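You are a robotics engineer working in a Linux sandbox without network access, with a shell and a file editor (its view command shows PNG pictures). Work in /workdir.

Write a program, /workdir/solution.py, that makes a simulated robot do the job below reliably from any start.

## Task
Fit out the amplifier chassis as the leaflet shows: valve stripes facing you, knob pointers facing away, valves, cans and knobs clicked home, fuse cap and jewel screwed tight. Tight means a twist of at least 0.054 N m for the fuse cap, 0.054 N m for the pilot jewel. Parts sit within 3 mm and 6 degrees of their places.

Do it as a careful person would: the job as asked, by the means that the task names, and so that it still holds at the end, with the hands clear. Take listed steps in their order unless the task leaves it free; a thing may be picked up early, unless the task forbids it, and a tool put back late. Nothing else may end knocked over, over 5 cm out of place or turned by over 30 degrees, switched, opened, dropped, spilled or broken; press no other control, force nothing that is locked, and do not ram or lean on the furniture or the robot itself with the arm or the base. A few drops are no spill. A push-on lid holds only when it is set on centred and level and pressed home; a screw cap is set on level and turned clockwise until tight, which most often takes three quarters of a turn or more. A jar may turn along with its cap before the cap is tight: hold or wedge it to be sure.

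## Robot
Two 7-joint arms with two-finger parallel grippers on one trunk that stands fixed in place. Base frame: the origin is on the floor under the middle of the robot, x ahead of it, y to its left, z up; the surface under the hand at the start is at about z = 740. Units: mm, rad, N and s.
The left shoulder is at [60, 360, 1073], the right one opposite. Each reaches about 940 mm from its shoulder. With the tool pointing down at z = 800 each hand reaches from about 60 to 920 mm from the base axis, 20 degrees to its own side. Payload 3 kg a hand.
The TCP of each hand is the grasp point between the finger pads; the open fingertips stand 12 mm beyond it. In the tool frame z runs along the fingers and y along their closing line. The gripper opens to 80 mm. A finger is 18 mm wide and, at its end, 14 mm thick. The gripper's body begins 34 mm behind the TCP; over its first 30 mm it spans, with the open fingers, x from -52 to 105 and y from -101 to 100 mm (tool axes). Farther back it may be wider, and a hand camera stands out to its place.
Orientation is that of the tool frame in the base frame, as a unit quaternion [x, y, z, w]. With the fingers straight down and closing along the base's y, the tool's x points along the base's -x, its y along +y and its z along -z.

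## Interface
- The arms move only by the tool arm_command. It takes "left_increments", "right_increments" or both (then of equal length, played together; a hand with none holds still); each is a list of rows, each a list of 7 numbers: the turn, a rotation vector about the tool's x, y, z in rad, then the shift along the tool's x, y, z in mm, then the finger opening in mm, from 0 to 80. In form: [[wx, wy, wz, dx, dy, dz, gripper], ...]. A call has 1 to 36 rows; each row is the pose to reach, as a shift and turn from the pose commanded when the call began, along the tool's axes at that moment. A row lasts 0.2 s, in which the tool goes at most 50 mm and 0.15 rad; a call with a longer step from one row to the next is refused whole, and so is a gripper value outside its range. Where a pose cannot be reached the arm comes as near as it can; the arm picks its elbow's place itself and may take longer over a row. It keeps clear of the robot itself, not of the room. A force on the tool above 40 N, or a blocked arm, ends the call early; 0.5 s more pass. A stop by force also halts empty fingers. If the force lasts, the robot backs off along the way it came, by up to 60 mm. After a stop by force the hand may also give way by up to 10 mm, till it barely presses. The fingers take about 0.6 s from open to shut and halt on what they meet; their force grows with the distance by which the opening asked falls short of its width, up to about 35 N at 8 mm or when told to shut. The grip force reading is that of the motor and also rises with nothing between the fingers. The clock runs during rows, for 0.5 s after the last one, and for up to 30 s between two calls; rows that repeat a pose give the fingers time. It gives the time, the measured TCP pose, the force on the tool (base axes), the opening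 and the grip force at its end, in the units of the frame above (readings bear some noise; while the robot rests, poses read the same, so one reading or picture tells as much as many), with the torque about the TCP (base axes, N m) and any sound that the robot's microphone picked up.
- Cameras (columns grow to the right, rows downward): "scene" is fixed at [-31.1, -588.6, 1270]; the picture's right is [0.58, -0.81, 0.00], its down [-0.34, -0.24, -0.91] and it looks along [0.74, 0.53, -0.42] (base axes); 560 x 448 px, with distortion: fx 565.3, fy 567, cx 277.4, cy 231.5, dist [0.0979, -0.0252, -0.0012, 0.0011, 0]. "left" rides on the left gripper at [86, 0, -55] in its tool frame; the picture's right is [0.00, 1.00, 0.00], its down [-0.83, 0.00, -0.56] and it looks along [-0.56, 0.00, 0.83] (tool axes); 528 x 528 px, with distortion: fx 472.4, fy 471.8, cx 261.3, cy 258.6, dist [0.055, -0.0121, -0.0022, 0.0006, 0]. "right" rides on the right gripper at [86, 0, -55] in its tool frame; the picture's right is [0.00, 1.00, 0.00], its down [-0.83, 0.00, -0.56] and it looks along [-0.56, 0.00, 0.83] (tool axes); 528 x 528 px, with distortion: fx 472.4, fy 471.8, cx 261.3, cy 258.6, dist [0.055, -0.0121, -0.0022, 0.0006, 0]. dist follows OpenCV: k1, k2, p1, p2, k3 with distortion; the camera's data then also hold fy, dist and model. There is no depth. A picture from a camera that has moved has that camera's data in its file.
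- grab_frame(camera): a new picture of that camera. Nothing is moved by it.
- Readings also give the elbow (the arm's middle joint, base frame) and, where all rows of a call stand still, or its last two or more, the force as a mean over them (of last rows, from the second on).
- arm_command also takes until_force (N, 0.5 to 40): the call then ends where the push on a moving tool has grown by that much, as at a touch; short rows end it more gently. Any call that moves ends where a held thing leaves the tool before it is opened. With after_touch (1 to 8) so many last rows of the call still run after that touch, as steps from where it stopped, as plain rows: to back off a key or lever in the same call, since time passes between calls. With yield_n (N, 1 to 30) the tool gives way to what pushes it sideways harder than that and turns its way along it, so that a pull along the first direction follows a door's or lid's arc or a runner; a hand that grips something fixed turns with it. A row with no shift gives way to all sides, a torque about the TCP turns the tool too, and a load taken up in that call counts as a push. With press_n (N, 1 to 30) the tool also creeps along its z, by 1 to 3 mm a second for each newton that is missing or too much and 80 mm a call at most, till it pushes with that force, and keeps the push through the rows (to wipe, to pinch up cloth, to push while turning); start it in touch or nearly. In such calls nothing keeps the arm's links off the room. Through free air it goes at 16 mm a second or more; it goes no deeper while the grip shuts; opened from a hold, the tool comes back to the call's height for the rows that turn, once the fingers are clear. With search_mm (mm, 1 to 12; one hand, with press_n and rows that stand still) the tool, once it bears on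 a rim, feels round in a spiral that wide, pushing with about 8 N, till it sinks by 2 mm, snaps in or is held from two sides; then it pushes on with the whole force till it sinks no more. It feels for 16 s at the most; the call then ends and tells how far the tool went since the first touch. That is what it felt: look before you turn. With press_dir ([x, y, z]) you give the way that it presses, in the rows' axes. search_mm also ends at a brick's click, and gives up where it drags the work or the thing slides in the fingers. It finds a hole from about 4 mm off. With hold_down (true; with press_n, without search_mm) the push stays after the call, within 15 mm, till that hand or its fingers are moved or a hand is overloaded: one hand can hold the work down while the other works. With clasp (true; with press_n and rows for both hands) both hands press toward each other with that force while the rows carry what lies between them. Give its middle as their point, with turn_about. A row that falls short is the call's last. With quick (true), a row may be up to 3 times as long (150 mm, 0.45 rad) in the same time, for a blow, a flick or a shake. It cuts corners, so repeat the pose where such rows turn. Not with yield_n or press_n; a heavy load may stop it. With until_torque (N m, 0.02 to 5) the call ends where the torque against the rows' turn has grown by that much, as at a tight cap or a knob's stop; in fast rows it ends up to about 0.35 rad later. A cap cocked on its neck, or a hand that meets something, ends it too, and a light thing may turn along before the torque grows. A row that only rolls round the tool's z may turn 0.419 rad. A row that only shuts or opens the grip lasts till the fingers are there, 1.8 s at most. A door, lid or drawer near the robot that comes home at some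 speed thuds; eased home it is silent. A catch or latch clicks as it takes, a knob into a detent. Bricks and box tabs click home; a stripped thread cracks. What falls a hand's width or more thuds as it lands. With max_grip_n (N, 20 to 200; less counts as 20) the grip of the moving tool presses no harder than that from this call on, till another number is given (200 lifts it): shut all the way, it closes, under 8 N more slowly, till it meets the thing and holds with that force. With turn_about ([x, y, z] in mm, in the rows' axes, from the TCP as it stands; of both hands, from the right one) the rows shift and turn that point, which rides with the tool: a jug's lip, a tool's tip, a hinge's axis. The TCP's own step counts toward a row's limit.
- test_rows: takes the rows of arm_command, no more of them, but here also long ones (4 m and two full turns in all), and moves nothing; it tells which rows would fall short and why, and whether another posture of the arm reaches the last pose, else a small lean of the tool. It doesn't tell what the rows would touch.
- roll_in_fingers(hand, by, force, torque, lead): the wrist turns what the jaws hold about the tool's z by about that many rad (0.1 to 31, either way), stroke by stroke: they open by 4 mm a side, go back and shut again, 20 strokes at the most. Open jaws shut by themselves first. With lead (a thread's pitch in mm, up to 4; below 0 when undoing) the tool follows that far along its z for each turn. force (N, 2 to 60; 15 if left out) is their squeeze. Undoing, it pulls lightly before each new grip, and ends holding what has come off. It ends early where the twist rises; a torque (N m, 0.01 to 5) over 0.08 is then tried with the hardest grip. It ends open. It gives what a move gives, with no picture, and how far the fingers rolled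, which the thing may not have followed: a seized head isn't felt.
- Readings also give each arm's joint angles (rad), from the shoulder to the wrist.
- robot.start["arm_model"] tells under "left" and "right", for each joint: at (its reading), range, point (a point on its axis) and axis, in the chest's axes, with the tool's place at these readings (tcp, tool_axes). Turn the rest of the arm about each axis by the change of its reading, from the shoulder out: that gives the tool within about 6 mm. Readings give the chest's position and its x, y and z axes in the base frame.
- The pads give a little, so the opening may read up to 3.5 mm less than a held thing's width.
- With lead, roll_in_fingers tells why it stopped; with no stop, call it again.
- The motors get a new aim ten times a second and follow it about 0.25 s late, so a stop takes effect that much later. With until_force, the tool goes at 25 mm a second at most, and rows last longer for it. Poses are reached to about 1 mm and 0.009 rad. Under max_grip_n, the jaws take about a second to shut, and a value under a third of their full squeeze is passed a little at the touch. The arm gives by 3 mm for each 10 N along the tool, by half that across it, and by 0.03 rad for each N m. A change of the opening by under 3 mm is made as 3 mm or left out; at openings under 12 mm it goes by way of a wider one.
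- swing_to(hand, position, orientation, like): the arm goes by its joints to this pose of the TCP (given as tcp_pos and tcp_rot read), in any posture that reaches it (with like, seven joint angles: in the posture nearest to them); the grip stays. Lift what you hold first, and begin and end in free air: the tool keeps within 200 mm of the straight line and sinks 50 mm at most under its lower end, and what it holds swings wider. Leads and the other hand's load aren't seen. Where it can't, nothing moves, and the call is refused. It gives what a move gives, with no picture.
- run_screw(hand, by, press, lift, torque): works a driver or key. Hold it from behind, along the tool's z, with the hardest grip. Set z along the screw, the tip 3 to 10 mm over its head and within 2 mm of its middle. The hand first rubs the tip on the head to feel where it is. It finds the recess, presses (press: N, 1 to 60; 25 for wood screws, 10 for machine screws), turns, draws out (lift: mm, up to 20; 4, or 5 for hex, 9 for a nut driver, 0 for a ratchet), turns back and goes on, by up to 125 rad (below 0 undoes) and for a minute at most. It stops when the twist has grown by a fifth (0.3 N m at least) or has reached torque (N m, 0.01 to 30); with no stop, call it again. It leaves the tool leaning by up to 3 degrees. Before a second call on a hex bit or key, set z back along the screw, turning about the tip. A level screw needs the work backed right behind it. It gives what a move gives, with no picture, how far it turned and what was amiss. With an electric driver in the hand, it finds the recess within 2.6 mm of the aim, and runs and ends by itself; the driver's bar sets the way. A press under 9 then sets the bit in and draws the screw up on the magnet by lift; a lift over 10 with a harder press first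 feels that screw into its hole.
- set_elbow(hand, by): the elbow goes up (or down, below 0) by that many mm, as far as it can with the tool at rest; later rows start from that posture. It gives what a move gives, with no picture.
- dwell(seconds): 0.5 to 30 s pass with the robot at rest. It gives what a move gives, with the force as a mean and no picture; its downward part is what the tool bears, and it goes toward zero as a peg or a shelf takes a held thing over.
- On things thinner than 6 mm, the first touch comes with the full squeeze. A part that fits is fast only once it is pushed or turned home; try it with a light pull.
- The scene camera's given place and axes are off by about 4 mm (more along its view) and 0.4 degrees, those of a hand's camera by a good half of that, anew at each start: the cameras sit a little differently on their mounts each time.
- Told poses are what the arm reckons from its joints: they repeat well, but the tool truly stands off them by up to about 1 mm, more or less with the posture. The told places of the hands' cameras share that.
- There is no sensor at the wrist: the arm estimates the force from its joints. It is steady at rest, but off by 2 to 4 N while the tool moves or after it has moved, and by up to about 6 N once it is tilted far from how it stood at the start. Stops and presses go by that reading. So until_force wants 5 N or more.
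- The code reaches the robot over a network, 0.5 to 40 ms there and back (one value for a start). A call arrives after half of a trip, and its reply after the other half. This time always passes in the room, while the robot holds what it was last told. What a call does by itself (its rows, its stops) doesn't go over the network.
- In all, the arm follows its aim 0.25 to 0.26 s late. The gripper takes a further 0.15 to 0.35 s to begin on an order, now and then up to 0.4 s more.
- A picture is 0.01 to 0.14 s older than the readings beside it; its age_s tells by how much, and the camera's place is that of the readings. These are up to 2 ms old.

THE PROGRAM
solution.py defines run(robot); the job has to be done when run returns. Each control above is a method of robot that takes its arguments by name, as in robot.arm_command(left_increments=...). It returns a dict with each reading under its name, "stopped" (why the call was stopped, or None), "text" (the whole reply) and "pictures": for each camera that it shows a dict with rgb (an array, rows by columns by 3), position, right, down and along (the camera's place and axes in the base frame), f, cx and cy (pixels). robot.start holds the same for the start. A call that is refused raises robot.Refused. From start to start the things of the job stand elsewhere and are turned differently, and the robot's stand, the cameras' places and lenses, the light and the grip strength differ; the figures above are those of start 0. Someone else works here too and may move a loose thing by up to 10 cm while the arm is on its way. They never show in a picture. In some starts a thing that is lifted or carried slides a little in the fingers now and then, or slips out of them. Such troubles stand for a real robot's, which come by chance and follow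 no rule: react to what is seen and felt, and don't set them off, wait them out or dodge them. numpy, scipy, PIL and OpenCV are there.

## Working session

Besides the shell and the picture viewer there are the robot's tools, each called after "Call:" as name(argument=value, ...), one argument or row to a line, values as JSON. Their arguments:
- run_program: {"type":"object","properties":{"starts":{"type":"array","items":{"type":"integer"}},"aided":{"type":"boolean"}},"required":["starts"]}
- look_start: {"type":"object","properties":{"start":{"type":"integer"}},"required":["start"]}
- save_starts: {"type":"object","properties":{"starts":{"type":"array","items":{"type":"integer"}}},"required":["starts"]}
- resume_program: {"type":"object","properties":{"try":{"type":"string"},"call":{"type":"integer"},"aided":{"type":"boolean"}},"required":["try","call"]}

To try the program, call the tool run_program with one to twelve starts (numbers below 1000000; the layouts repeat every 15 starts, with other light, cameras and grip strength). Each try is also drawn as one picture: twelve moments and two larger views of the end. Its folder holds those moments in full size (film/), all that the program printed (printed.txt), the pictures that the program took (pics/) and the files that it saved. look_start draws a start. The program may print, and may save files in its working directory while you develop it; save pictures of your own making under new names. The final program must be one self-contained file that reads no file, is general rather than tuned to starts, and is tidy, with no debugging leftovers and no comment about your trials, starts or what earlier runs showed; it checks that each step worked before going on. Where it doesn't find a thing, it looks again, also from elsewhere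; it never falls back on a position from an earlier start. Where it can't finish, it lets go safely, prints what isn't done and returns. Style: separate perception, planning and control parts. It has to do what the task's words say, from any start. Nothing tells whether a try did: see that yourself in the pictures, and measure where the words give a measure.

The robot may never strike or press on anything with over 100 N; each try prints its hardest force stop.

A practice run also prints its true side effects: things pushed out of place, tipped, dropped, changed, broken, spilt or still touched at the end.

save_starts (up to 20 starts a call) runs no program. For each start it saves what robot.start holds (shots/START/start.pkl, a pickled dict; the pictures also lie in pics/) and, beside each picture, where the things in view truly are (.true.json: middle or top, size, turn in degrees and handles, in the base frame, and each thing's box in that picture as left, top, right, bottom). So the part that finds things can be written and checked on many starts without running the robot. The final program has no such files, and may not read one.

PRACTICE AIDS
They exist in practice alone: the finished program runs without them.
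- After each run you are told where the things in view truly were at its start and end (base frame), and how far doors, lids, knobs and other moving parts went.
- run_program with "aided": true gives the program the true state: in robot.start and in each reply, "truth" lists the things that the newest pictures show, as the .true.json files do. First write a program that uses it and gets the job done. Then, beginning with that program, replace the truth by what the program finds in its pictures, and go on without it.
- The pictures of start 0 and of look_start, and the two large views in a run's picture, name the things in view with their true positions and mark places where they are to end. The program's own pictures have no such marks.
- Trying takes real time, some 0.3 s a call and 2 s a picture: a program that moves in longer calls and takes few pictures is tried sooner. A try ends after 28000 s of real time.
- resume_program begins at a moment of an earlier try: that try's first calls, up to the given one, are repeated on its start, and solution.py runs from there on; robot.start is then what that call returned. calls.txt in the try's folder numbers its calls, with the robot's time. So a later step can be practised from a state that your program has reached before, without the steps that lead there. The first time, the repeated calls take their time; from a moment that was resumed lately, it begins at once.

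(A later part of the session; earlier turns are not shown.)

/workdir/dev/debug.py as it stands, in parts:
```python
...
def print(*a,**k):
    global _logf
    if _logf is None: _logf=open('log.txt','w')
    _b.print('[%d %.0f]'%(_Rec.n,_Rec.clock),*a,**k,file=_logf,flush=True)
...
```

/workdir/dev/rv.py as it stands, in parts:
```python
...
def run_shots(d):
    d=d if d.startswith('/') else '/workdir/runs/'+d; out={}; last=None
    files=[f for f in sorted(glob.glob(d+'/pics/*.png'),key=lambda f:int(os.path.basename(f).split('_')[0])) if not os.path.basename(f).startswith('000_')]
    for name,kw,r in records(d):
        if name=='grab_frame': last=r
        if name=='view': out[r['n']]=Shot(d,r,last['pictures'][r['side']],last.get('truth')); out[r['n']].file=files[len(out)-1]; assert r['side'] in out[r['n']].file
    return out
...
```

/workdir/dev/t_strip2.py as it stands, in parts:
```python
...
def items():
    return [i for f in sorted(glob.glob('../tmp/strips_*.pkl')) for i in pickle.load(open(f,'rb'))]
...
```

```bash
cd /workdir/dev; cat src/20_model.py src/38_scene.py src/42_grasps.py
```

```text
# =============================================================================
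# The hand, the chassis and the parts
# =============================================================================

PAD_MIDDLE = 3.0        # along the tool's z, from the TCP
WIDE_OPEN = 80.0
FLIP = turn(X, 180)
CAMERA = frame_along((-0.562, 0, 0.827), Y, (86, 0, -55))
HAND_BODY = [
    Solid.box((-20, -102, -105), (20, 102, -34)),
    Solid.box((-52, -16, -76), (-30, 16, -40)),
    Solid(shift(93, 0, -63) @ turn(Y, -34), (13, 13, 13)),
    Solid(shift(53, 0, -79) @ turn(Y, -23), (32, 5, 5)),
    Solid.box((-24, -96, -150), (24, 96, -105)),
    Solid.rod(45, -260, -112),
]
HAND_POINTS = np.concatenate([bunched(s.surface(12 if i < 4 else 30)) for i, s in enumerate(HAND_BODY)])


def fingers(opening):
    """The solids of both fingers, in the tool frame."""
    half = opening / 2
    steps = ((9, 0, 15, -7, 12), (10, 8, 21, -17, -7), (11, 6, 27, -34, -17))
    return [Solid.box((-x, side * (half + inner), top), (x, side * (half + outer), tip))
            for side in (-1, 1) for x, inner, outer, top, tip in steps]


# The chassis frame has its origin in the middle of the deck; x points away from the user, y to the left.
MAT_LEVEL, TABLE_LEVEL = -53.0, -65.0
TABLE_HEIGHT = 740.0
SOCKET_TOP, DECK_PRINT = 14.0, -1.2
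POWER_SOCKETS = [(62, 84), (62, 28), (62, -28), (62, -84)]
PREAMP_SOCKETS = [(-10, 140), (-10, 60)]
RECTIFIER_SOCKET = (-10, -56)
SOCKETS = POWER_SOCKETS + PREAMP_SOCKETS + [RECTIFIER_SOCKET]
SHAFTS = [(-72, 155), (-72, 97), (-72, 39), (-72, -19)]
FUSE_HOLDER, LAMP = (-10, -150), (-72, -150)
RINGS = [(114, 255), (42, 255), (-30, 255), (-102, 255), (42, 327), (-30, 327), (-102, 327)]
FUSE_STAND = (31, -245)
TABLE_EDGE = -203.0
TABLE = Solid.box((TABLE_EDGE, -1500, -110), (600, 1500, TABLE_LEVEL))
MAT = Solid.box((-172, -380, TABLE_LEVEL), (358, 380, MAT_LEVEL))
CHASSIS = [Solid.box((-102, -195, MAT_LEVEL), (98, 195, DECK_PRINT))] + [
    Solid.box((x0, side * y0, 0), (x1, side * y1, top))
    for side in (-1, 1) for x0, x1, y0, y1, top in ((46, 77, 123, 187, 65), (32, 92, 130, 180, 58))]
LEAFLET = Solid(shift(156, 0, MAT_LEVEL) @ turn(Y, 27) @ shift(40, 0, 150), (40, 209, 152))
STANDS = [Solid.rod(17.5, MAT_LEVEL, -37, *ring) for ring in RINGS] + [Solid.rod(8, MAT_LEVEL, -41, *FUSE_STAND)]
FITTINGS = ([Solid.rod(17, 0, SOCKET_TOP, *socket) for socket in SOCKETS]
            + [Solid.rod(3, 0, 14, *shaft) for shaft in SHAFTS]
            + [Solid.rod(10, 0, 18, *FUSE_HOLDER), Solid.rod(10, 0, 16, *LAMP)])
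FIXTURES = [TABLE, MAT, LEAFLET, *CHASSIS, *STANDS, *FITTINGS]
SUPPORTS = [TABLE, MAT, CHASSIS[0]]


def ground_level(points):
    """The height of the table, the mat or the deck under some points."""
    levels = [np.where(np.all(abs(points - origin(s.pose))[..., :2] < s.half[:2], -1), origin(s.pose)[2] + s.half[2], TABLE_LEVEL)
              for s in SUPPORTS]
    return np.max(levels, 0)


@dataclass(eq=False)
class Kind:
    """The shape of a part: turned round its z axis, with its bottom at the origin and its mark on +x."""
    name: str
    length: float
    width: float
    body: list          # solids that it takes up
    opaque: list        # solids that hide its own edges
    sides: list         # (radius, height, radius, height, weight) of the lines of its outline
    rims: list          # (radius, height, weight, style) of its circular edges
    paint: list         # (radius, lowest, highest, colour, radius of the outline, weight) of its coloured bands
    crown: float        # the height at which it is held from above
    waists: tuple       # the heights at which it may be held from the side
    family: str = "small"

    def __post_init__(self):
        self.points = bunched(np.concatenate([solid.surface(6) for solid in self.body]))
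        self.middle = Z * self.length / 2
        self.profile = np.array([(s.half[0], origin(s.pose)[2] + height) for s in self.body
                                 for height in np.linspace(-s.half[2], s.half[2], int(s.half[2] / 2.5) + 2)])

    def lowest_line(self, poses):
        """Points along the underside of the part."""
        down = unit(axis(poses) * axis(poses)[..., 2:] - Z)
        return (origin(poses)[..., None, :] + self.profile[:, 1:] * axis(poses)[..., None, :]
                + self.profile[:, :1] * down[..., None, :])


STEP, BRIGHT_LINE, DARK_LINE = 0, 1, -1
BASE_RADIUS, BASE_BOTTOM, BASE_TOP = 15.82, 14.9, 33.6


def valve(name, size, glass, colour):
    shoulder, mica = size - 11.1, glass - 1.8
    return Kind(
        name, size, 2 * max(glass, BASE_RADIUS),
        body=[Solid.rod(10, 0, BASE_BOTTOM), Solid.rod(BASE_RADIUS, BASE_BOTTOM, BASE_TOP),
              Solid.rod(glass, BASE_TOP, size - 6), Solid.rod(glass - 5, size - 6, size)],
        opaque=[Solid.rod(BASE_RADIUS - 0.4, BASE_BOTTOM + 0.3, BASE_TOP - 0.3), Solid.rod(7, 45, size - 17),
                Solid.rod(mica - 1, 45.5, 46.5), Solid.rod(mica - 1, size - 18, size - 17), Solid.rod(8, 3, BASE_BOTTOM),
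                Solid.rod(glass - 2, shoulder + 0.5, size - 5), Solid.rod(glass - 0.4, shoulder + 0.2, shoulder + 1)],
        sides=[(BASE_RADIUS, BASE_BOTTOM, BASE_RADIUS, BASE_TOP, 2.0), (glass, 40, glass, shoulder, 0.4),
               (glass - 0.2, shoulder, glass - 3.4, size - 4.5, 0.4), (glass - 3.4, size - 4.5, 6, size - 1, 0.4)],
        rims=[(BASE_RADIUS, BASE_BOTTOM, 1.5, STEP), (BASE_RADIUS, BASE_TOP, 0.8, STEP), (glass, shoulder, 0.8, STEP),
              (mica, 46.5, 0.8, BRIGHT_LINE), (mica, size - 17.3, 0.8, BRIGHT_LINE)],
        paint=[(BASE_RADIUS, BASE_BOTTOM, BASE_TOP, colour, BASE_RADIUS, 2.0), (glass - 3, 46, size - 3, "grey", glass, 1.0),
               (6, 2, 11, "grey", 10, 0.0)],
        crown=size - (19 if size > 80 else 15), waists=(24, 18, 31, *np.arange(38.0, size - 10, 7)), family="valve")


def drum(name, size, radius, colour, crown, waists, chamfer=0.0, rims=(), family="small"):
    top = size - chamfer
    return Kind(name, size, 2 * radius, body=[Solid.rod(radius, 0, size)],
                opaque=[Solid.rod(radius - 0.3, 0.2, top - 0.2), Solid.rod(radius - chamfer - 0.3, 0.2, size - 0.2)],
                sides=[(radius, 0, radius, top, 1.0)],
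                rims=[(radius, 0, 1.0, STEP), (radius - 0.7 * chamfer, size, 1.0, STEP), *rims],
                paint=[(radius, 0, size, colour, radius, 1.0)], crown=crown, waists=waists, family=family)


POWER = valve("power valve", 106.0, 16.4, "dark")
RECTIFIER = valve("rectifier valve", 90.0, 16.4, "orange")
PREAMP = valve("preamp valve", 78.0, 14.35, "red")
CAN = drum("screening can", 84.6, 20.55, "grey", 68.0, (14, 7, 24, 34, 42.5, 51, 61, 71, 78), 0.3,
           [(20.55, 82.3, 0.8, DARK_LINE), (18.45, 0, 1.0, STEP), (6.8, 84.6, 1.5, STEP)], family="can")
KNOB = drum("pointer knob", 18.0, 11.15, "bright", 13.0, (9, 12, 6), 1.0, [(11.15, 14.0, 0.6, DARK_LINE)])
CAP = drum("fuse cap", 25.0, 10.15, "dark", 23.0, (12.5, 17), 0.8, [(10.15, 21.0, 0.6, DARK_LINE)])
FUSE = drum("mains fuse", 32.0, 3.0, "grey", 30.0, (16, 26), 0.0, [(3.0, 6.0, 2.0, STEP), (3.0, 26.0, 2.0, STEP)], family="fuse")
JEWEL = Kind("pilot jewel", 20.0, 19.7, body=[Solid.rod(9.9, 0, 12), Solid.rod(8, 12, 20)],
             opaque=[Solid.rod(9.5, 0.2, 11.6), Solid.rod(7, 11, 16), Solid.rod(3.6, 16, 19.8)],
             sides=[(9.85, 0, 9.85, 12, 1.0), (8.9, 12, 7.5, 16.3, 1.0), (7.5, 16.3, 3.8, 20, 1.0)],
             rims=[(9.85, 0, 0.7, STEP), (8.9, 12, 1.0, STEP), (3.8, 20, 0.5, STEP)],
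             paint=[(8, 12, 19, "red", 8.5, 1.0), (9.8, 0, 12, "grey", 9.8, 0.3)], crown=12.0, waists=(7, 10))
KINDS = [POWER, RECTIFIER, PREAMP, CAN, FUSE, JEWEL, CAP, KNOB]


MARKED = (POWER, RECTIFIER, PREAMP, KNOB)


CLICKED, DROPPED, SCREWED = "clicked", "dropped", "screwed"


@dataclass(eq=False)
class Seat:
    """Where a part is to end, and how it gets home."""
    kind: Kind
    pose: np.ndarray
    fastening: str
    entry: float        # how far above its end the part first meets the chassis
    catch: float        # how far above its end it comes to rest, at most, once it has found its way in
    play: float         # how far off centre it still finds its way in

    def __str__(self):
        return f"{self.kind.name} at ({origin(self.pose)[0]:.0f}, {origin(self.pose)[1]:.0f})"


FACING_USER = turn(Z, 180)
THREAD_PITCH, THREAD_TURN = 1.5, 720
VALVES = [(POWER, POWER_SOCKETS), (RECTIFIER, [RECTIFIER_SOCKET]), (PREAMP, PREAMP_SOCKETS)]
SEATS = ([Seat(kind, shift(x, y) @ FACING_USER, CLICKED, 14, 12.3, 1.3) for kind, sockets in VALVES for x, y in sockets]
         + [Seat(CAN, shift(x, y), CLICKED, 78, 12, 1.3) for x, y in PREAMP_SOCKETS]
         + [Seat(FUSE, shift(*FUSE_HOLDER, -1), DROPPED, 19, 10, 0.7), Seat(JEWEL, shift(*LAMP, 3), SCREWED, 13, 6, 1.2),
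            Seat(CAP, shift(*FUSE_HOLDER, 10.5), SCREWED, 21, 6, 1.2)]
         + [Seat(KNOB, shift(x, y, 1), CLICKED, 13, 10, 1.2) for x, y in SHAFTS])


# =============================================================================
# Perception: what is known of the bench
# =============================================================================

@dataclass(eq=False)
class Part:
    """A part at a pose or, while it is held, at a grip (its pose in the tool frame)."""
    kind: Kind
    pose: np.ndarray
    grip: np.ndarray = None
    marked: bool = False        # whether its mark has been seen; if not, +x is where it most likely is
    unseen: np.ndarray = field(default_factory=lambda: np.ones(len(AZIMUTHS), bool))

    def solids(self, pose=None):
        return [solid.at(self.pose if pose is None else pose) for solid in self.kind.body]

    @property
    def middle(self):
        return apply(self.pose, self.kind.middle)

    def roll(self, degrees):
        self.pose = self.pose @ turn(Z, degrees)
        self.grip = None if self.grip is None else self.grip @ turn(Z, degrees)
        self.unseen = np.roll(self.unseen, -int(round(degrees)))

    def read_mark(self, views):
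        """Turns the part's frame to its mark if the views show it, and tells whether they do."""
        if self.kind not in MARKED:
            return False
        found = [(find_pointer if self.kind is KNOB else find_stripe)(self.pose, view) for view in views]
        azimuth, squarely, _ = max(found, key=lambda f: f[1])
        examined = np.any([f[2] for f in found], 0)
        if azimuth is not None:
            self.marked, self.unseen = True, abs(wrap(AZIMUTHS - azimuth)) < 20
            self.roll(azimuth)
            return True
        self.unseen &= ~examined
        if not self.unseen.any():
            self.marked, self.unseen = False, ~examined
        if not self.marked and self.unseen.any() and not self.unseen.all():
            depth = ndimage.distance_transform_edt(np.tile(self.unseen, 3))[len(AZIMUTHS):-len(AZIMUTHS)]
            self.roll(AZIMUTHS[depth.argmax()])
        return False


class Scene:
    """The loose parts, the fitted ones and the clutter."""

    BEYOND = [Solid.box((362, -1500, -110), (600, 1500, 400))] + [
        Solid.box((TABLE_EDGE, side * 600, -110), (600, side * 1500, 20)) for side in (-1, 1)]

    def __init__(self):
        self.loose, self.fitted, self.clutter = [], {}, Clutter()

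    def installed(self):
        return [solid for part in self.fitted.values() for solid in part.solids()]

    def obstacles(self, *without):
        loose = [solid for part in self.loose if part not in without for solid in part.solids()]
        return FIXTURES + self.BEYOND + self.clutter.footprints + self.installed() + loose

    def around(self, seat):
        """The obstacles to a hand at a seat: all but what the part goes on to."""
        return [solid for solid in self.obstacles() if length(solid.bounds.mean(0)[:2] - origin(seat.pose)[:2]) > 1]

    def outstanding(self, kind):
        return sum(seat.kind is kind and seat not in self.fitted for seat in SEATS)

    def missing(self):
        """How many parts are neither fitted nor known to lie somewhere."""
        return len(SEATS) - len(self.fitted) - len(self.loose)

    def update(self, views, survey=False):
        """Takes in what the views show: finds anew the parts that they cover and keeps the rest."""
        def covered(part):
            spine = apply(part.pose, np.linspace(0.1, 0.9, 5)[:, None] * Z * part.kind.length) + Z * part.kind.width / 3
            return survey or max(view.shows(spine).mean() for view in views) > 0.9

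        expected = [part for part in self.loose if covered(part)]
        kept = [part for part in self.loose if part not in expected]
        colours = [Colours(view) for view in views]
        for colour in colours:
            colour.explain([solid for part in kept for solid in part.solids()] + self.installed())
        counts = {kind: self.outstanding(kind) for kind in KINDS}
        sightings = find_parts(colours, counts, expected, survey)
        fresh = [Part(sighting.kind, sighting.pose) for sighting in sightings]
        fresh = [part for part in fresh if covered(part) and all(overlap(part, other) < 11 for other in kept)]
        for kind in KINDS:
            surplus = sum(part.kind is kind for part in fresh + kept) - counts[kind]
            for _ in range(surplus):
                newcomers = [p for p in fresh if p.kind is kind]
                kept.remove(min((p for p in kept if p.kind is kind), key=lambda p: min(length(p.middle - n.middle) for n in newcomers)))
        self.loose = kept + fresh
        self.clutter.update(colours, self.loose)
        return fresh


# =============================================================================
# Planning: grasps
# =============================================================================

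STANDOFF = 50.0
PLAY = 12.0             # by how much the jaws are wider than a part when they come or go


def hand_room(tools, opening, obstacles, enough=12.0, floor=0.0):
    """Clearance of a hand at tool poses, its body needing more than its fingers; exact only above the floor."""
    room = clearance(tools, finger_points(round(opening)), obstacles, enough)
    left = room > floor
    room[left] = np.minimum(room[left], clearance(tools[left], HAND_POINTS, obstacles, enough + 1) - 1)
    return room


def approach_room(tools, opening, obstacles, enough=12.0, floor=0.0):
    """Clearance of a hand on its straight way in to tool poses."""
    room = np.full(len(tools), enough)
    for back in (0, 10, 22, 36, STANDOFF):
        left = room > floor
        room[left] = np.minimum(room[left], hand_room(tools[left] @ shift(z=-back), opening, obstacles, enough, floor))
    return room


def outside_hand(kind, grasps):
    return grasps[clearance(grasps, HAND_POINTS, kind.body) > 4]


@cache
def final_grasps(kind):
    """Grasps in which a part can be fitted, and the hand's camera sees its mark."""
    if kind is KNOB:
        return grasp_poses(*grid([kind.crown], (0, -12, 12, -20), np.arange(0, 360, 15)))
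    rolls = (0, -12, 12, -25, 25, -38, 38) if kind in MARKED else np.arange(0, 360, 30)
    return grasp_poses(*grid([kind.crown], [0], rolls))


def is_final(kind, grasp):
    """Whether a grasp is near enough to a final one."""
    station = apply(grasp, Z * PAD_MIDDLE)[2] - kind.crown
    pitch, roll = np.degrees(np.arctan2([-grasp[2, 0], grasp[0, 1]], [-grasp[2, 2], -grasp[1, 1]]))
    return -12 < station < 8 and (-26 if kind is KNOB else -15) < pitch < 16 and (kind.family != "valve" or abs(roll) < 50)


def plan_seating(arm, seat, grip, obstacles, floor=0.5):
    """The tool pose that best puts a part so gripped on its seat, and how far it can be screwed from there; or None."""
    yaws = np.zeros(1) if seat.kind in MARKED else np.arange(360.0, 0.0, -5.0)
    tools = seat.pose @ turn(Z, yaws) @ inverse(grip)
    room = hand_room(tools, seat.kind.width + 8, obstacles, 8)
    if room.max() < floor or not is_final(seat.kind, inverse(grip)):
        return None
    joints, strain = postures(arm, tools, obstacles, shift(z=seat.entry + 25) @ tools)
    costs = np.where(room > floor, strain + 5 / np.maximum(room, floor), np.inf)
    for stroke in (120, 90, 60, 30) if seat.fastening == SCREWED else (0,):
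        window = (np.arange(len(yaws))[:, None] + np.arange(stroke // 5 + 1)) % len(yaws)
        smooth = abs(np.diff(joints[window], axis=1)).max((1, 2), initial=0) < 0.5
        worst = np.where(smooth, costs[window].max(1), np.inf)
        if worst.min() < (4 if stroke > 30 else np.inf):
            return tools[worst.argmin()], stroke
    return None


def share_part(kind, held, visits):
    """Clearance between a hand that holds a part and then leaves, and another that comes to each of some grasps."""
    opening = kind.width + PLAY
    room = approach_room(visits, opening, hand_solids(held, opening), floor=2)
    for back in (20, STANDOFF):
        left = room > 2
        room[left] = np.minimum(room[left], hand_room(visits[left], opening, hand_solids(held @ shift(z=-back), opening), floor=2))
    return room


@cache
def relay_grasps(kind):
    """Grasps in which a long part is passed on (the final ones first), and which pairs of them go together."""
    rolls, foot = np.arange(0, 360, 45), kind.waists[0]
    others = [grasp_poses(*grid([kind.crown], (0, -90), rolls)), grasp_poses(*grid([foot], (90, 135, 180), rolls))]
    grasps = np.concatenate([final_grasps(kind), outside_hand(kind, np.concatenate(others))])
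    return grasps, np.array([share_part(kind, grasp, grasps) > 3 for grasp in grasps])


def upright_attitudes(kind, grasp):
    """Tilts and poses in which a hand can leave a part on the ground so that it comes to stand."""
    righting = unit(np.cross(axis(grasp), -Z))
    for tilt in (0, 10, 20) if kind.family == "small" else (0,):
        tilted = turn(righting, tilt)
        tilted = shift(z=-kind.lowest_line(tilted)[:, 2].min()) @ tilted
        if angle_between(axis(tilted @ grasp), -Z) < 58 and apply(tilted @ grasp, hand_points(kind.width + PLAY))[..., 2].min() > 1:
            yield tilt, tilted


class Routes:
    """For one seat: which final grasps each arm can use, and how many handovers other grasps are from them."""

    def __init__(self, arms, seat, obstacles):
        self.kind, finals = seat.kind, final_grasps(seat.kind)
        tried = finals if seat.kind in MARKED else finals[:1]
        self.usable = {arm.side: np.resize([bool(plan_seating(arm, seat, inverse(grasp), obstacles, 2)) for grasp in tried], len(finals))
                       for arm in arms}
        self.by_hand = seat.kind.length > 60
        if self.by_hand:
            self.grasps, pairs = relay_grasps(seat.kind)
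            self.steps = {side: np.r_[np.where(usable, 0.0, np.inf), np.full(len(self.grasps) - len(finals), np.inf)]
                          for side, usable in self.usable.items()}
            for side, other in [("left", "right"), ("right", "left")] * 3:
                self.steps[side] = np.minimum(self.steps[side], 1 + np.where(pairs, self.steps[other], np.inf).min(1))

    def visits(self, guest, held):
        """Grasps for the guest to take over a held part, the best first, and the handovers that they cost."""
        room = share_part(self.kind, held, self.grasps)
        cost = np.where(room > 3, 1 + self.steps[guest.side] + 1 / np.maximum(room, 3), np.inf) + np.arange(len(room)) / 1000
        order = np.argsort(cost)[:np.isfinite(cost).sum()]
        return self.grasps[order], cost[order]

    def effort(self, arm, guest, part, grasp):
        """Roughly how many changes of grip lie between picking a part in this grasp and fitting it."""
        known, askew = part.marked or self.kind not in MARKED, gap(final_grasps(self.kind), grasp)[1]
        if known and is_final(self.kind, grasp) and self.usable[arm.side][askew.argmin()]:
            return askew.min() / 20
        if not self.by_hand:
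            return 1.5 + min((tilt for tilt, _ in upright_attitudes(self.kind, grasp)), default=60) / 20
        guesses = [0] if known else (0, 50, -50)
        return np.mean([min(self.visits(guest, turn(Z, -guess) @ grasp)[1].min(initial=9), 9) for guess in guesses])


def pick_grasps(part, skews):
    """Grasps from above for a part as it lies or stands, and how much less sure each is than the best.

    Jaws that come skewed turn the part square to themselves as they shut."""
    kind = part.kind
    up = inverse(part.pose)[:3, :3] @ Z
    facing_up = np.degrees(np.arctan2(up[1], up[0]))
    if kind.family == "small":
        pitches, backs = (12, 20, 28, 36, 44, 52, 62, 75, 90, 105, 120), (0, 2.5, 5.5)
    else:
        pitches, backs = (30, 45, 60, 75, 90, 105, 120, 135), (0, 3, 5.5)
    if stands(part.pose):
        rolls = np.arange(0, 360, 30 if kind in (CAP, JEWEL) else 15)
        stations, pitches = [kind.crown, kind.crown + 5, *[w for w in kind.waists if w > 40]], [0, *pitches[:4]]
    else:
        rolls, stations = facing_up + np.arange(-40, 41, 10), kind.waists
    station, pitch, roll, back, skew, mirrored = grid(stations, pitches, rolls, backs, skews, (0, 1))
    grasps = grasp_poses(station, pitch * (1 - 2 * mirrored), roll + 180 * mirrored) @ shift(z=-back) @ turn(Z, skew)
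    lean = angle_between(axis(part.pose @ grasps), -Z)
    sideways = np.degrees(np.arcsin(np.clip(abs((part.pose @ grasps)[:, 2, 1]), 0, 1)))
    overhang = np.maximum(abs(station - kind.length / 2) - (kind.length / 2 - 14), 0) * (kind.length > 60)
    doubt = back / 3.5 + abs(skew) / 8 + (lean / 50) ** 2 + sideways / 25 + overhang / 6 + 0.8 * (stands(part.pose) & (station > kind.crown))
    keep = (lean < 62) & ~((pitch == 0) & (mirrored == 1))
    keep[keep] = clearance(grasps[keep], HAND_POINTS, kind.body) > 4
    return grasps[keep], doubt[keep]


@dataclass
class Pick:
    arm: object
    part: Part
    grasp: np.ndarray
    opening: float
    cost: float
    effort: float


def clear_grasps(part, obstacles, skews=(0,)):
    """The grasps for which the hand has room, the surest first, with their openings and costs."""
    grasps, doubt = pick_grasps(part, skews)
    tools = part.pose @ grasps
    ground = [solid for solid in obstacles if solid in (TABLE, MAT)]
    others = [solid for solid in obstacles if solid not in ground and solid.distance(part.middle[None])[0] < 330]
    shuts = clearance(tools, finger_points(round(part.kind.width)), others + ground, 1) > 0
    costs, openings = np.full(len(grasps), np.inf), np.zeros(len(grasps))
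    for play in (14, 9, 5):
        opening, left = part.kind.width + play, np.flatnonzero(shuts & (costs > doubt + 6 / (play / 2)))
        above = hand_room(tools[left], opening, ground, 4)
        left, above = left[above > 0.6], above[above > 0.6]
        room = np.minimum(approach_room(tools[left], opening, others, 7, 0.8), play / 2 - 11 * abs(grasps[left, 2, 1]))
        cost = np.where(room > 0.8, doubt[left] + 6 / np.maximum(room, 0.8) + 1 / (above + 0.5), np.inf)
        better = cost < costs[left]
        costs[left[better]], openings[left[better]] = cost[better], opening
    order = np.argsort(costs)[:np.isfinite(costs).sum()]
    return grasps[order], openings[order], costs[order]


def plan_pick(arms, part, obstacles, effort):
    """The best way for either arm to pick a part up, or None."""
    found = clear_grasps(part, obstacles)
    if found[2].min(initial=np.inf) > 7 and not stands(part.pose):
        found = clear_grasps(part, obstacles, (0, -12, 12))
    grasps, openings, costs = (column[:250] for column in found)
    if not len(grasps):
        return None
    tools, best = part.pose @ grasps, None
    for arm, guest in (arms, arms[::-1]):
        total = costs + 0.6 * postures(arm, tools, obstacles, tools @ shift(z=-STANDOFF), shift(z=STANDOFF) @ tools)[1]
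        for i in np.argsort(total)[:60 if part.kind.length > 60 else None]:
            if total[i] < (best.cost if best else np.inf):
                changes = effort(arm, guest, part, grasps[i])
                if best is None or total[i] + 1.2 * changes < best.cost:
                    best = Pick(arm, part, grasps[i], openings[i], total[i] + 1.2 * changes, changes)
    return best
```

```bash
cd /workdir/dev; cat src/40_planning.py; cat debug.py
```

```text
# =============================================================================
# Planning: the arms
# =============================================================================

class Chain:
    """Kinematics of one arm.  Poses are planned for the posture in which the elbow is highest."""

    MARGIN = np.array([0.15, 0.10, 0.15, 0.05, 0.15, 0.15, 0.10])
    STRAIGHT_ELBOW = 0.7
    SWIVEL = 2          # the joint that is at zero when the elbow is highest

    def __init__(self, model, chest):
        self.home, self.range = np.array(model["at"], float), np.array(model["range"], float).T
        self.low, self.high = self.range + [self.MARGIN, -self.MARGIN]
        self.low[3] = self.STRAIGHT_ELBOW
        self.points = apply(chest, np.array(model["point"], float))
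        self.axes = unit(np.array(model["axis"], float) @ chest[:3, :3].T)
        self.twists = np.zeros((7, 4, 4))
        self.twists[:, :3, :3], self.twists[:, :3, 3] = np.cross(np.eye(3), self.axes[:, None]), np.cross(self.points, self.axes)
        self.tool = chest @ frame(rotation(rotation_vector(np.array(model["tool_axes"], float).T)), model["tcp"])

    def forward(self, joints):
        """Tool poses, and a point on and the direction of each joint axis, for rows of joint angles."""
        angles = (joints - self.home)[..., None, None]
        carried = np.eye(4) + np.sin(angles) * self.twists + (1 - np.cos(angles)) * (self.twists @ self.twists)
        for i in range(1, 7):
            carried[:, i] = carried[:, i - 1] @ carried[:, i]
        points, axes = (np.einsum("njik,jk->nji", carried[..., :3, :3], vectors) for vectors in (self.points, self.axes))
        return carried[:, 6] @ self.tool, points + origin(carried), axes

    def step(self, joints, goals, free):
        """The least move of the free joints towards tool poses, and how far off those are (rad, or 300 mm)."""
        tools, points, axes = self.forward(joints)
        error = np.c_[(origin(goals) - origin(tools)) / 300, rotation_vector(goals @ inverse(tools))]
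        jacobian = np.concatenate([np.cross(axes, origin(tools)[:, None] - points) / 300, axes], 2) * free[..., None]
        normal = np.einsum("nji,njk->nik", jacobian, jacobian) + 1e-3 * np.eye(6)
        move = (jacobian @ np.linalg.solve(normal, error[..., None]))[..., 0]
        return move / np.maximum(abs(move).max(1, keepdims=True) / 0.5, 1), length(error)

    def solve(self, goals, seed, steps=18, rewind=True):
        """Joint angles for tool poses, and which of them are in reach.

        With rewind the wrist may be unwound by a whole turn to stay in its range."""
        free = np.arange(7) != self.SWIVEL
        joints = np.broadcast_to(seed * free, (len(goals), 7)).copy()
        for _ in range(steps):
            move, error = self.step(joints, goals, free)
            joints += move
            joints[:, :6] = np.clip(joints[:, :6], self.low[:6], self.high[:6])
        if rewind:
            middle = (self.low[6] + self.high[6]) / 2
            joints[:, 6] = middle + np.radians(wrap(np.degrees(joints[:, 6] - middle)))
        return joints, (error < 0.003) & (joints[:, 6] > self.low[6]) & (joints[:, 6] < self.high[6])

    def follow(self, path, joints):
        """The joint angles along a path as the arm takes them, moving no more than it must; None if it cannot."""
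        along, (low, high) = [joints[None]], self.range + [[0.03], [-0.03]]
        for pose in path[1:, None]:
            joints = along[-1]
            for _ in range(3):
                move, error = self.step(joints, pose, np.ones(7))
                free = (joints + move > low) & (joints + move < high)
                joints = np.clip(joints + (move if free.all() else self.step(joints, pose, free)[0]), low, high)
            if error > 0.03:
                return None
            along.append(joints)
        return np.concatenate(along)

    def strain(self, joints):
        """A cost that grows as joints come near their limits."""
        return np.sum(((2 * joints - self.low - self.high) / (self.high - self.low)) ** 8, -1)

    def links(self, joints):
        """Centres of spheres of LINK_RADIUS that cover the arm from the wrist to the elbow."""
        points = self.forward(joints)[1]
        fractions = np.linspace(0, 1, 6)[:, None]
        return points[:, None, 5] + fractions * (points[:, None, 3] - points[:, None, 5])


LINK_RADIUS, UPPER_ARM_RADIUS = 68.0, 105.0


@cache
def finger_points(opening):
    return bunched(np.concatenate([solid.surface(5 if solid.half[0] < 9.5 else 9) for solid in fingers(opening)]))


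def hand_points(opening):
    return np.r_[HAND_POINTS, finger_points(round(opening))]


def travel_paths(chain, start, joints, goal, goal_joints):
    """Ways from start to goal, the shortest first, each as closely spaced poses."""
    direct = max(abs(goal_joints - joints).max() / 0.08, gap(start, goal)[0] / 15, 1)
    fractions = np.linspace(0, 1, int(np.ceil(direct)) + 1)
    swung = chain.forward(joints + fractions[:, None] * (goal_joints - joints))[0]
    swung = swung @ blend(inverse(swung[0]) @ start, inverse(swung[-1]) @ goal, fractions)
    straight = frame(swung[:, :3, :3], origin(blend(start, goal, fractions)))
    yield from (straight, swung)
    top = max(origin(start)[2], origin(goal)[2])
    for rise, back in ((0, 0), (40, 0), (90, 0), (40, 70), (150, 0), (100, 120), (40, -80), (220, 60), (120, -100)):
        for middle in (straight, swung):
            raised = shift(-back, 0, np.maximum(top + rise - origin(middle)[:, 2], 0)) @ middle
            up = blend(start, raised[0], np.linspace(0, 1, int(gap(start, raised[0])[0] / 15) + 2)[:-1])
            down = blend(raised[-1], goal, np.linspace(0, 1, int(gap(goal, raised[-1])[0] / 15) + 2)[1:])
            yield np.r_[up, raised, down]


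def paced(path, speed, turn_speed):
    """The poses of a path after its first, respaced to one for each row of a command (speeds are per row)."""
    distances, angles = gap(path[:-1], path[1:])
    clock = np.r_[0, np.cumsum(np.maximum(np.maximum(distances / speed, angles / turn_speed), 1e-6))]
    ticks = np.linspace(0, clock[-1], int(np.ceil(clock[-1])) + 1)[1:]
    index = np.clip(np.searchsorted(clock, ticks) - 1, 0, len(path) - 2)
    return blend(path[index], path[index + 1], (ticks - clock[index]) / np.diff(clock)[index])


def plan_looks(arm, target, distance, tilt, azimuth, roll, obstacles):
    """Tool poses whose camera looks at a target, about as wished, and what each falls short of the wish.

    The camera leans from the vertical towards the azimuth; its roll is free if None."""
    farther, steeper, aside, rolled = grid((1, 1.25, 1.6), (0, -12, -25, 10), (0, -25, 25, -55, 55), np.arange(-180, 180, 45))
    lean = turn(Z, azimuth + aside) @ turn(Y, tilt + steeper) @ turn(Z, (roll or 0) + rolled - azimuth - aside)
    cameras = shift(*target) @ lean @ shift(z=distance * farther) @ frame_along(-Z, Y, np.zeros(3))
    cost = 4 * (farther - 1) + abs(steeper) / 12 + abs(aside) / 25 + (roll is not None) * abs(rolled) / 30
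    screens = [solid for solid in obstacles if isinstance(solid, Solid) and solid.distance(np.array([target]))[0] > 0]
    for point in target + circle(10, np.array([0, 120, 240])):
        cost += 2 * np.any([solid.blocks(point, origin(cameras)) for solid in screens], 0)
    tools = cameras @ inverse(arm.mount)
    clear = clearance(tools, moving_points(arm), obstacles, 25) > 20
    return tools[clear], cost[clear]


def grasp_poses(stations, pitches, rolls):
    """Tool poses in a part's frame, the pads closing across its axis at the given heights.

    At pitch 0 the fingers come from the top, at 90 from the side with the camera towards the
    bottom.  At roll 0 the camera (or the whole hand, when pitched) is on the side of the mark."""
    return shift(z=stations) @ turn(Z, rolls) @ turn(Y, pitches) @ FLIP @ shift(z=-PAD_MIDDLE)


def hand_solids(tool, opening):
    return [solid.at(tool) for solid in HAND_BODY + fingers(opening)]


def link_solids(chain, joints):
    """The forearm and the upper arm."""
    shoulder, elbow, wrist = chain.forward(joints[None])[1][0, [1, 3, 5]]
    return [Solid(frame_along(elbow - end, X, (end + elbow) / 2), (radius, radius, length(elbow - end) / 2 + 55), True)
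            for end, radius in ((wrist, LINK_RADIUS), (shoulder, UPPER_ARM_RADIUS))]


def arm_solids(arm):
    """What an arm takes up as it stands, with the part that it holds."""
    load = arm.part.solids(arm.pose @ arm.part.grip) if arm.part else []
    return hand_solids(arm.pose, arm.opening) + link_solids(arm.chain, arm.joints) + load


def moving_points(arm):
    """Points of a hand and of the part that it holds, in the tool frame."""
    if arm.part is None:
        return hand_points(arm.jaws)
    return np.r_[hand_points(arm.part.kind.width), apply(arm.part.grip, arm.part.kind.points)]


def postures(arm, goals, obstacles, *onward):
    """Joint angles for tool poses, and their cost, which is higher near poses that have failed before.

    It is infinite if a link would touch, or if the goal or the onward poses that go with it are out of reach."""
    joints, reached = arm.chain.solve(goals, arm.joints)
    if not reached.all():
        second, found = arm.chain.solve(goals[~reached], arm.chain.home)
        joints[~reached], reached[~reached] = second, found
    for poses in onward:
        reached &= arm.chain.solve(poses, joints, 6, rewind=False)[1]
    reached &= cloud_clearance(arm.chain.links(joints), obstacles, LINK_RADIUS + 20) > LINK_RADIUS + 5
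    cost = arm.chain.strain(joints) + 0.25 * abs(joints - arm.joints).max(1)
    for failed in arm.failed:
        distances, angles = gap(failed, goals)
        cost += 4 * np.exp(-(distances / 70) ** 2 - (angles / 20) ** 2)
    return joints, np.where(reached, cost, np.inf)


def plan_travel(arm, goal, goal_joints, obstacles):
    """A path to the goal that keeps clear of the obstacles, if possible well clear, and the room along it; or None."""
    points, narrow = moving_points(arm), None
    ends = clearance(np.array([arm.pose, goal]), points, obstacles)[:, None] - 1.5
    for path in travel_paths(arm.chain, arm.pose, arm.joints, goal, goal_joints) if ends[1] > -2.5 else ():
        room, from_ends = clearance(path, points, obstacles), np.array([gap(end, path)[0] for end in (arm.pose, goal)])
        wide, passable = (np.all(room > np.minimum(most, (ends + slope * from_ends).min(0))) for most, slope in ((12, 0.15), (5, 0.02)))
        if not (wide or passable and not narrow):
            continue
        joints = arm.chain.follow(path, arm.joints)
        if joints is None or abs(joints[-1] - goal_joints)[4:].max() > 1.7 or abs(joints[-1, Chain.SWIVEL]) > max(1.3, abs(joints[0, Chain.SWIVEL])):
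            continue
        links = cloud_clearance(arm.chain.links(joints), obstacles, LINK_RADIUS + 1)
        if links.min() > min(LINK_RADIUS - 5, links[0] - 3):
            if wide:
                return path, room
            narrow = path, room
    return narrow


def meeting_poses(holder, guest, visit):
    """Poses for a part at which its holder and the visiting hand both point inwards and down."""
    ways = {holder.side: axis(inverse(holder.part.grip)), guest.side: axis(visit)}
    across = unit(ways["right"] - ways["left"])
    opposed = angle_between(ways["right"], ways["left"]) > 150
    upright = frame_along(across, X if opposed else ways["right"] + ways["left"], np.zeros(3))
    level = frame_along(Y, -Z, np.zeros(3)) @ inverse(upright)
    pitches = np.arange(0, 360, 60) if opposed else (0, 30, 60)
    x, y, z, yaw, lean, pitch = grid([-110], [-40], (110, 160, 230), (-25, 0, 25), (-25, 0, 25), pitches)
    y = y + 0.5 * origin(holder.base)[1] + 40
    middle = (origin(visit) * Z + origin(inverse(holder.part.grip)) * Z) / 2
    poses = shift(x, y, z) @ turn(Z, yaw) @ turn(X, lean) @ turn(Y, -pitch) @ level @ shift(*-middle)
    return poses, z / 100 + (abs(yaw) + abs(lean)) / 100


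def plan_meetings(holder, guest, visit, standoff, opening, obstacles):
    """Tool poses for both hands, the best pair first, from which the guest can visit the held part."""
    poses, cost = meeting_poses(holder, guest, visit)
    poses = np.r_[poses, [holder.pose @ holder.part.grip]]
    cost = np.r_[cost, origin(poses[-1])[2] / 100 - 1.5]
    holds, visits = poses @ inverse(holder.part.grip), poses @ visit
    hold_joints, hold_cost = postures(holder, holds, obstacles, holds @ shift(z=-standoff))
    visit_joints, visit_cost = postures(guest, visits, obstacles, visits @ shift(z=-standoff))
    cost = cost + hold_cost + 1.2 * visit_cost
    for i in np.argsort(cost)[:np.isfinite(cost).sum()]:
        links = guest.chain.links(visit_joints[i:i + 1])
        if (clearance(holds[i] @ shift(z=[0, -standoff]), moving_points(holder), obstacles).min() > 15
                and clearance(visits[i] @ shift(z=[0, -standoff]), hand_points(opening), obstacles).min() > 15
                and cloud_clearance(links, link_solids(holder.chain, hold_joints[i]), 200)[0] > LINK_RADIUS + 15):
            yield holds[i], visits[i] @ shift(z=-standoff)


# ---------------------------------------------------------------- development only
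import builtins as _b, pickle as _pk, time as _time, traceback as _tb
np.set_printoptions(precision=1,suppress=True,linewidth=200)
_logf=None
def print(*a,**k):
    global _logf
    if _logf is None: _logf=open('log.txt','w')
    _b.print('[%d %.0f]'%(_Rec.n,_Rec.clock),*a,**k,file=_logf,flush=True)
class _Rec:
    n=0; clock=0; truth=None
    def __init__(s,r):
        s._r=r; s.start=r.start; s.Refused=r.Refused; s.f=open('rec.pkl','wb'); s._put('start',{},r.start)
    def _put(s,name,kw,r):
        d={k:v for k,v in r.items() if k!='pictures'}
        d['pictures']={c:{k:v for k,v in p.items() if k!='rgb'} for c,p in (r.get('pictures') or {}).items()}
        _pk.dump((name,kw,d),s.f); s.f.flush()
        if r.get('truth'): _Rec.truth=r['truth']
        _Rec.clock=r.get('clock',_Rec.clock)
    def __getattr__(s,name):
        def call(**kw):
            try: r=getattr(s._r,name)(**kw)
            except s._r.Refused as e:
                print('REFUSED',name,e); _pk.dump((name,kw,{'refused':str(e)}),s.f); raise
            _Rec.n+=1; s._put(name,kw,r)
            ex=[l for l in r['text'].split('\n') if l and not l.startswith(('left_','right_','chest','clock','left joints','right joints','taken','every row','stops so far')) and 'changed by as much' not in l]
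            if ex: print('   >>',name,[e[:160] for e in ex])
            return r
        return call
def GRIP(grip):
    g=inverse(grip); a=-axis(g); pitch=angle_between(a,Z); cam=g[:3,0]
    return 's%.0f p%.0f r%.0f'%(apply(g,Z*3)[2],pitch*np.sign(-g[2,0]+1e-6),np.degrees(np.arctan2(-g[0,1],g[1,1]))%360-180)
def TRUTH(bench,part):
    a=bench.arms[0] if not bench.arms[1].part else bench.arms[1]
    mine='%s %s ax %s mk %s%.0f'%(part.kind.name.split()[0],part.middle,np.round(axis(part.pose),2).tolist(),'' if part.marked else '?',heading(part.pose))
    T=[t for t in (_Rec.truth or []) if t['name']==part.kind.name]
    if not T: print('   mine',mine); return
    t=min(T,key=lambda t:length(apply(a.base,np.array(t['centre'],float))-part.middle))
    print('   mine',mine,'| err',part.middle-apply(a.base,np.array(t['centre'],float)),'true yaw',t['yaw'],'tilt',t['tilt'],'my tilt %.0f'%angle_between(axis(part.pose),Z))
def SHOW(bench):
    for a in bench.arms: print(a.side,'chassis',origin(inverse(a.base)),'mount',origin(a.mount))
    print('loose',[(p.kind.name.split()[0][:4]+p.kind.name.split()[-1][0],*p.middle[:2].astype(int).tolist()) for p in bench.scene.loose])
def GIVE_UP(job,seat): print('GAVE UP',seat); _b.print('GAVE UP',seat)
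LIMIT=2800; ONLY=None
def OVERTIME(): return _Rec.clock>LIMIT
def SKIP(seat): return ONLY is not None and SEATS.index(seat) not in ONLY
_view=Bench.view
def _logged_view(self,arm):
    v=_view(self,arm)
    _pk.dump(('view',{},dict(refused=1,side=arm.side,tool=v.tool,mount=v.mount,base=arm.base,opening=arm.opening,mat_tone=arm.mat_tone,other=(self.other(arm).pose,self.other(arm).opening),n=_Rec.n,
        held=[(a.side,a.part.kind.name,a.part.grip,a.pose) for a in self.arms if a.part],loose=[(p.kind.name,p.pose) for p in self.scene.loose] if self.scene else [],
        fitted=[SEATS.index(s) for s in self.scene.fitted] if self.scene else [])),arm.robot.f)
    return v
Bench.view=_logged_view
_run=run
def run(robot):
    t=_time.time()
    try: _run(_Rec(robot))
    except Exception:
        print(_tb.format_exc()); _b.print(_tb.format_exc()[-600:])
    import resource; print('real %.0f cpu %.0f peak MB %d'%(_time.time()-t,_time.process_time(),resource.getrusage(resource.RUSAGE_SELF).ru_maxrss//1024))
```

```bash
cd /workdir/dev; ls ../runs/014*115* | head; ls ../runs | tail -15; cat lg.sh rv.py t_near.py; bash lg.sh 014_start115 150 330 | cut -c1-200 | head -150
```

```text
calls.txt
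film
film.png
log.txt
pics
printed.txt
rec.pkl
solution.py
013_start104
013_start106
013_start107
013_start108
013_start109
014_start112
014_start113
014_start114
014_start115
014_start116
014_start117
014_start118
014_start119
014_start120
014_start121
# log lines of a run between two call numbers: bash lg.sh 012_start103 100 120 [all]
awk -v lo=$2 -v hi=$3 '{n=substr($1,2)+0} n>=lo && n<=hi' /workdir/runs/$1/log.txt | { if [ -z "$4" ]; then grep -v "   mine"; else cat; fi; } | uniq -f2 | sed 's/np.float64//g' | cut -c1-170 | head -${5:-60}
from ds import *
import json,functools
class Shot:
    def __init__(s,d,meta,pic,truth): s.__dict__.update(meta); s.dir=d; s.pic=pic; s.truth=truth or []
    def view(s):
        p=dict(s.pic); p['rgb']=cv2.imread(s.file)[:,:,::-1].copy()
        hands=[f.at(s.tool) for f in fingers(s.opening)]+hand_solids(*s.other)
        return View(p,s.tool,s.mount,hands,CHASSIS,s.mat_tone)
    def true(s,name,near):
        T=[t for t in s.truth if t['name']==name]
        if not T: return None
        t=dict(min(T,key=lambda t:length(apply(s.base,np.array(t['centre'],float))-near))); t['c']=apply(s.base,np.array(t['centre'],float))
        C=[c for c in s.truth if c['name']=='amplifier chassis']
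        if C: t['cc']=apply(turn(Z,heading(s.base)),np.array(t['centre'])-C[0]['centre'])+[-2,0,6]
        return t
@functools.cache
def run_shots(d):
    d=d if d.startswith('/') else '/workdir/runs/'+d; out={}; last=None
    files=[f for f in sorted(glob.glob(d+'/pics/*.png'),key=lambda f:int(os.path.basename(f).split('_')[0])) if not os.path.basename(f).startswith('000_')]
    for name,kw,r in records(d):
        if name=='grab_frame': last=r
        if name=='view': out[r['n']]=Shot(d,r,last['pictures'][r['side']],last.get('truth')); out[r['n']].file=files[len(out)-1]; assert r['side'] in out[r['n']].file
    return out
def draw(v,kind,pose,size=528,col=(0,255,0),mark=True):
    im=(255*(np.clip(v.rgb,0,255)/255)**0.75).astype(np.uint8).copy()
    if pose is not None:
        P=apply(pose,contour(kind,apply(inverse(pose),v.eye))[0])
        for u in v.project(P)[v.shows(P)]: cv2.circle(im,(int(u[0]+.5),int(u[1]+.5)),1,col,-1)
        if mark:
            u=v.project(apply(pose,np.array([17,0,12.]) if kind.family=='valve' else np.array([13,0,18.]))); cv2.circle(im,(int(u[0]),int(u[1])),4,(255,0,255),1)
    return cv2.resize(im,(size,size),interpolation=cv2.INTER_AREA)
def label(im,t): cv2.putText(im,str(t),(4,14),0,0.45,(255,255,0),1); return im
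if __name__=='__main__':
    import sys
    size=int(sys.argv[1]); cols=int(sys.argv[2]); ims=[]
    for a in sys.argv[3:]:
        if 'start' in a: S=run_shots(a); continue
        s=S[int(a)]; v=s.view(); k=p=None
        if s.held: k=KN[s.held[0][1]]; p=s.held[0][3]@s.held[0][2]
        ims.append(label(draw(v,k,p,size),f'{a} {s.side}'))
    save('/workdir/tmp/m.png',tile(ims,cols))
# how near the hand came to fitted parts: t_near.py RUN [limit]
from lib import *; from rec import records; import sys,glob
lim=float(sys.argv[2]) if len(sys.argv)>2 else 2.5
for d in sorted(glob.glob(f'/workdir/runs/{sys.argv[1]}*')):
    n=0; base={}; fitted=[]; best={}
    for name,kw,r in records(d):
        if name=='view': base[r['side']]=r['base']; fitted=r['fitted']; continue
        if 'refused' in r or name=='start': continue
        n+=1
        side=kw.get('hand') or next((k.split('_')[0] for k in kw if k.endswith('increments')),None)
        if side not in base or not fitted: continue
        T=base[side]@frame(Rotation.from_quat(r[side+'_tcp_rot']).as_matrix(),r[side+'_tcp_pos'])
        if origin(T)[2]>170: continue
        for i in fitted:
            s=SEATS[i]
            if length((origin(T)-origin(s.pose))[:2])<20: continue
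            c=clearance(T[None],hand_points(r[side+'_opening']),Part(s.kind,s.pose).solids(),10)[0]
            k=(len(fitted),i)
            if c<lim and c<best.get(k,(9,))[0]: best[k]=(round(c,1),n,name[:4])
    print(d[-3:],{k:(float(v[0]),*v[1:]) for k,v in best.items()})
[165 439] power valve at (62, 84): the power valve is not where it was
[175 458] elbow right rise 11 off [0.13, -0.0, -0.1, -0.0, -0.07, 0.0, 0.06] moved [0.88, 0.34]
[177 463] elbow left rise 8 off [-0.14, -0.0, 0.13, 0.0, 0.05, 0.01, -0.05] moved [0.62, 0.0]
[188 499] PICK ('left', 's87 p90 r-180', (46.8), 'cost 3.8 effort 2.1')
[191 510] track agree 0.44 colour 0.60 moved [-0.3  0.3 -0.6]
[193 513] descent short 0.5
[194 515] take left power valve opening 30.4
[196 517] grip left 1 agree 0.48 moved [-0.5  0.1  0.8] 2.7 deg s86 p93 r-180
[196 517] visits ['s24 p90 r0', 's24 p90 r45', 's24 p90 r-45']
[201 529] grip left 2 agree 0.46 moved [ 0.  -0.   0.1] 0.3 deg s86 p93 r-180
[201 529] visits ['s24 p90 r-90', 's24 p90 r-45', 's24 p135 r0']
[205 532] grip left 2 agree 0.47 moved [-0.   0.1 -0.4] 0.4 deg s86 p93 r110
[210 538] take right power valve opening 30.7
[215 546] grip right 1 agree 0.49 moved [ 0.4  0.  -1. ] 1.4 deg s24 p88 r-90
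[215 546] visits ['s87 p0 r-38', 's87 p0 r38', 's87 p0 r0']
[220 557] grip right 2 agree 0.50 moved [-0.9  0.   2.5] 2.6 deg s23 p91 r-90
[225 564] take left power valve opening 31.7
[230 570] grip left 1 agree 0.58 moved [-0.1  0.4  0.5] 0.5 deg s87 p1 r-38
[232 577] grip left 1 agree 0.57 moved [-0.5 -0.1  0.4] 0.1 deg s88 p1 r-36
[237 582] touch at 10.4 nudge (0, 0) [0.6 1.5 1.2]
[238 584]    >> arm_command ['heard: snap']
[238 584]    pressing [-6.1  1.5 24.4] [-0.02, 0.24, 0.19]
[239 586] pressed 0 to -0.1 ['heard: snap'] [-0.8 -1.5  7.7]
[242 589] SEATED power valve at (62, 84) agree 0.48 off [-0.3 -0.1  0.4] tilt 0.6 yaw 1.5
[242 589] ===== power valve at (62, 28)
[246 599] PICK ('left', 's45 p75 r-167', (46.8), 'cost 2.6 effort 1.1')
[249 608] track agree 0.31 colour 0.40 moved [-0.2 -0.7 -0.5]
[251 611] descent short 0.8
[252 612] take left power valve opening 31.7
[254 614] grip left 1 agree 0.29 moved [ 2.4 -0.  -0.4] 2.9 deg s48 p78 r-167
[254 614] visits ['s87 p0 r38', 's24 p135 r-45', 's24 p180 r45']
[260 631] grip left 2 agree 0.51 moved [-3.1 -0.  -0.5] 1.6 deg s45 p77 r-167
[260 631] visits ['s87 p0 r38', 's24 p135 r135', 's87 p0 r90']
[264 634] grip left 2 agree 0.41 moved [ 2.5  0.1 -0.4] 0.4 deg s47 p76 r-109
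[264 634] visits ['s24 p135 r135', 's24 p135 r45', 's24 p180 r135']
[270 656] grip left 2 agree 0.48 moved [-3.2  0.   1.4] 0.7 deg s44 p77 r-93
[274 661] take right power valve opening 31.1
[279 670] grip right 1 agree 0.56 moved [-2.4  0.1  0.1] 2.3 deg s22 p132 r135
[279 670] visits ['s87 p0 r-38', 's87 p0 r38', 's87 p0 r0']
[284 682] grip right 2 agree 0.49 moved [4.4 0.  0.1] 3.2 deg s25 p136 r135
[284 682] visits ['s87 p0 r-38', 's87 p0 r38', 's87 p0 r0']
[288 688] grip right 2 agree 0.46 moved [-3.4  0.   1.5] 1.9 deg s22 p134 r-27
[291 694] take left power valve opening 31.9
[296 701] grip left 1 agree 0.60 moved [-1.5  0.1  4. ] 1.2 deg s91 p2 r-38
[298 707] grip left 1 agree 0.53 moved [-0.1  0.   0.1] 0.1 deg s91 p2 r-39
[303 712] touch at 9.5 nudge (0, 0) [0.5 0.2 1.9]
[304 714]    >> arm_command ['heard: snap']
[304 714]    pressing [-3.3  1.4 24.6] [-0.3, 0.25, 0.21]
[305 716] pressed 0 to -0.1 ['heard: snap'] [ 1.3 -0.7  7.8]
[308 719] SEATED power valve at (62, 28) agree 0.49 off [-0.  -0.5  0.5] tilt 0.6 yaw 1.3
[308 719] ===== power valve at (62, -28)
[312 728] PICK None
[312 728] DRAG ('left', array([-33.5, 213.8,  -8.1]), array([-94.5, 220.2,  -8.1]))
[321 759] elbow left rise 55 off [0.2, -0.01, -0.16, -0.0, -0.09, 0.01, 0.08] moved [0.62, 0.0]
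[323 767] elbow right rise 15 off [-0.03, 0.0, 0.05, -0.01, -0.05, 0.01, 0.02] moved [0.52, 0.38]
[326 770] PICK ('right', 's15 p-120 r154', (37.8), 'cost 7.1 effort 1.1')
[329 778] track agree 0.50 colour 0.61 moved [ 0.2  0.5 -0.2]
```

```bash
cd /workdir/dev; rm -f ../tmp/m.png; ls ../runs/014_start115/film; python3 - <<'E'
import rv
S=rv.run_shots('014_start115')
print([ (n,s.side) for n,s in S.items() if 170<n<345])
E
```

```text
00_0s.png
01_41s.png
02_100s.png
03_155s.png
04_288s.png
05_493s.png
06_777s.png
07_1084s.png
08_1405s.png
09_1656s.png
10_1935s.png
11_2156s.png
[(171, 'right'), (173, 'right'), (178, 'left'), (180, 'left'), (182, 'left'), (184, 'left'), (186, 'left'), (188, 'left'), (191, 'left'), (196, 'left'), (200, 'left'), (201, 'right'), (204, 'left'), (205, 'right'), (215, 'right'), (219, 'right'), (220, 'left'), (230, 'left'), (232, 'left'), (242, 'left'), (244, 'left'), (246, 'left'), (249, 'left'), (254, 'left'), (259, 'left'), (260, 'right'), (263, 'left'), (264, 'right'), (269, 'left'), (270, 'right'), (279, 'right'), (283, 'right'), (284, 'left'), (287, 'right'), (288, 'left'), (296, 'left'), (298, 'left'), (308, 'left'), (310, 'left'), (312, 'left'), (324, 'right'), (326, 'right'), (329, 'right'), (336, 'right'), (341, 'right'), (342, 'left')]
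```

```bash
cd /workdir/dev; rm -f ../tmp/m.png; OMP_NUM_THREADS=1 python3 rv.py 300 5 014_start115 180 182 184 186 188 191 196 200 201 215 232 242 244 246 249 254 259 270 298 308
```

```text
(no output)
```

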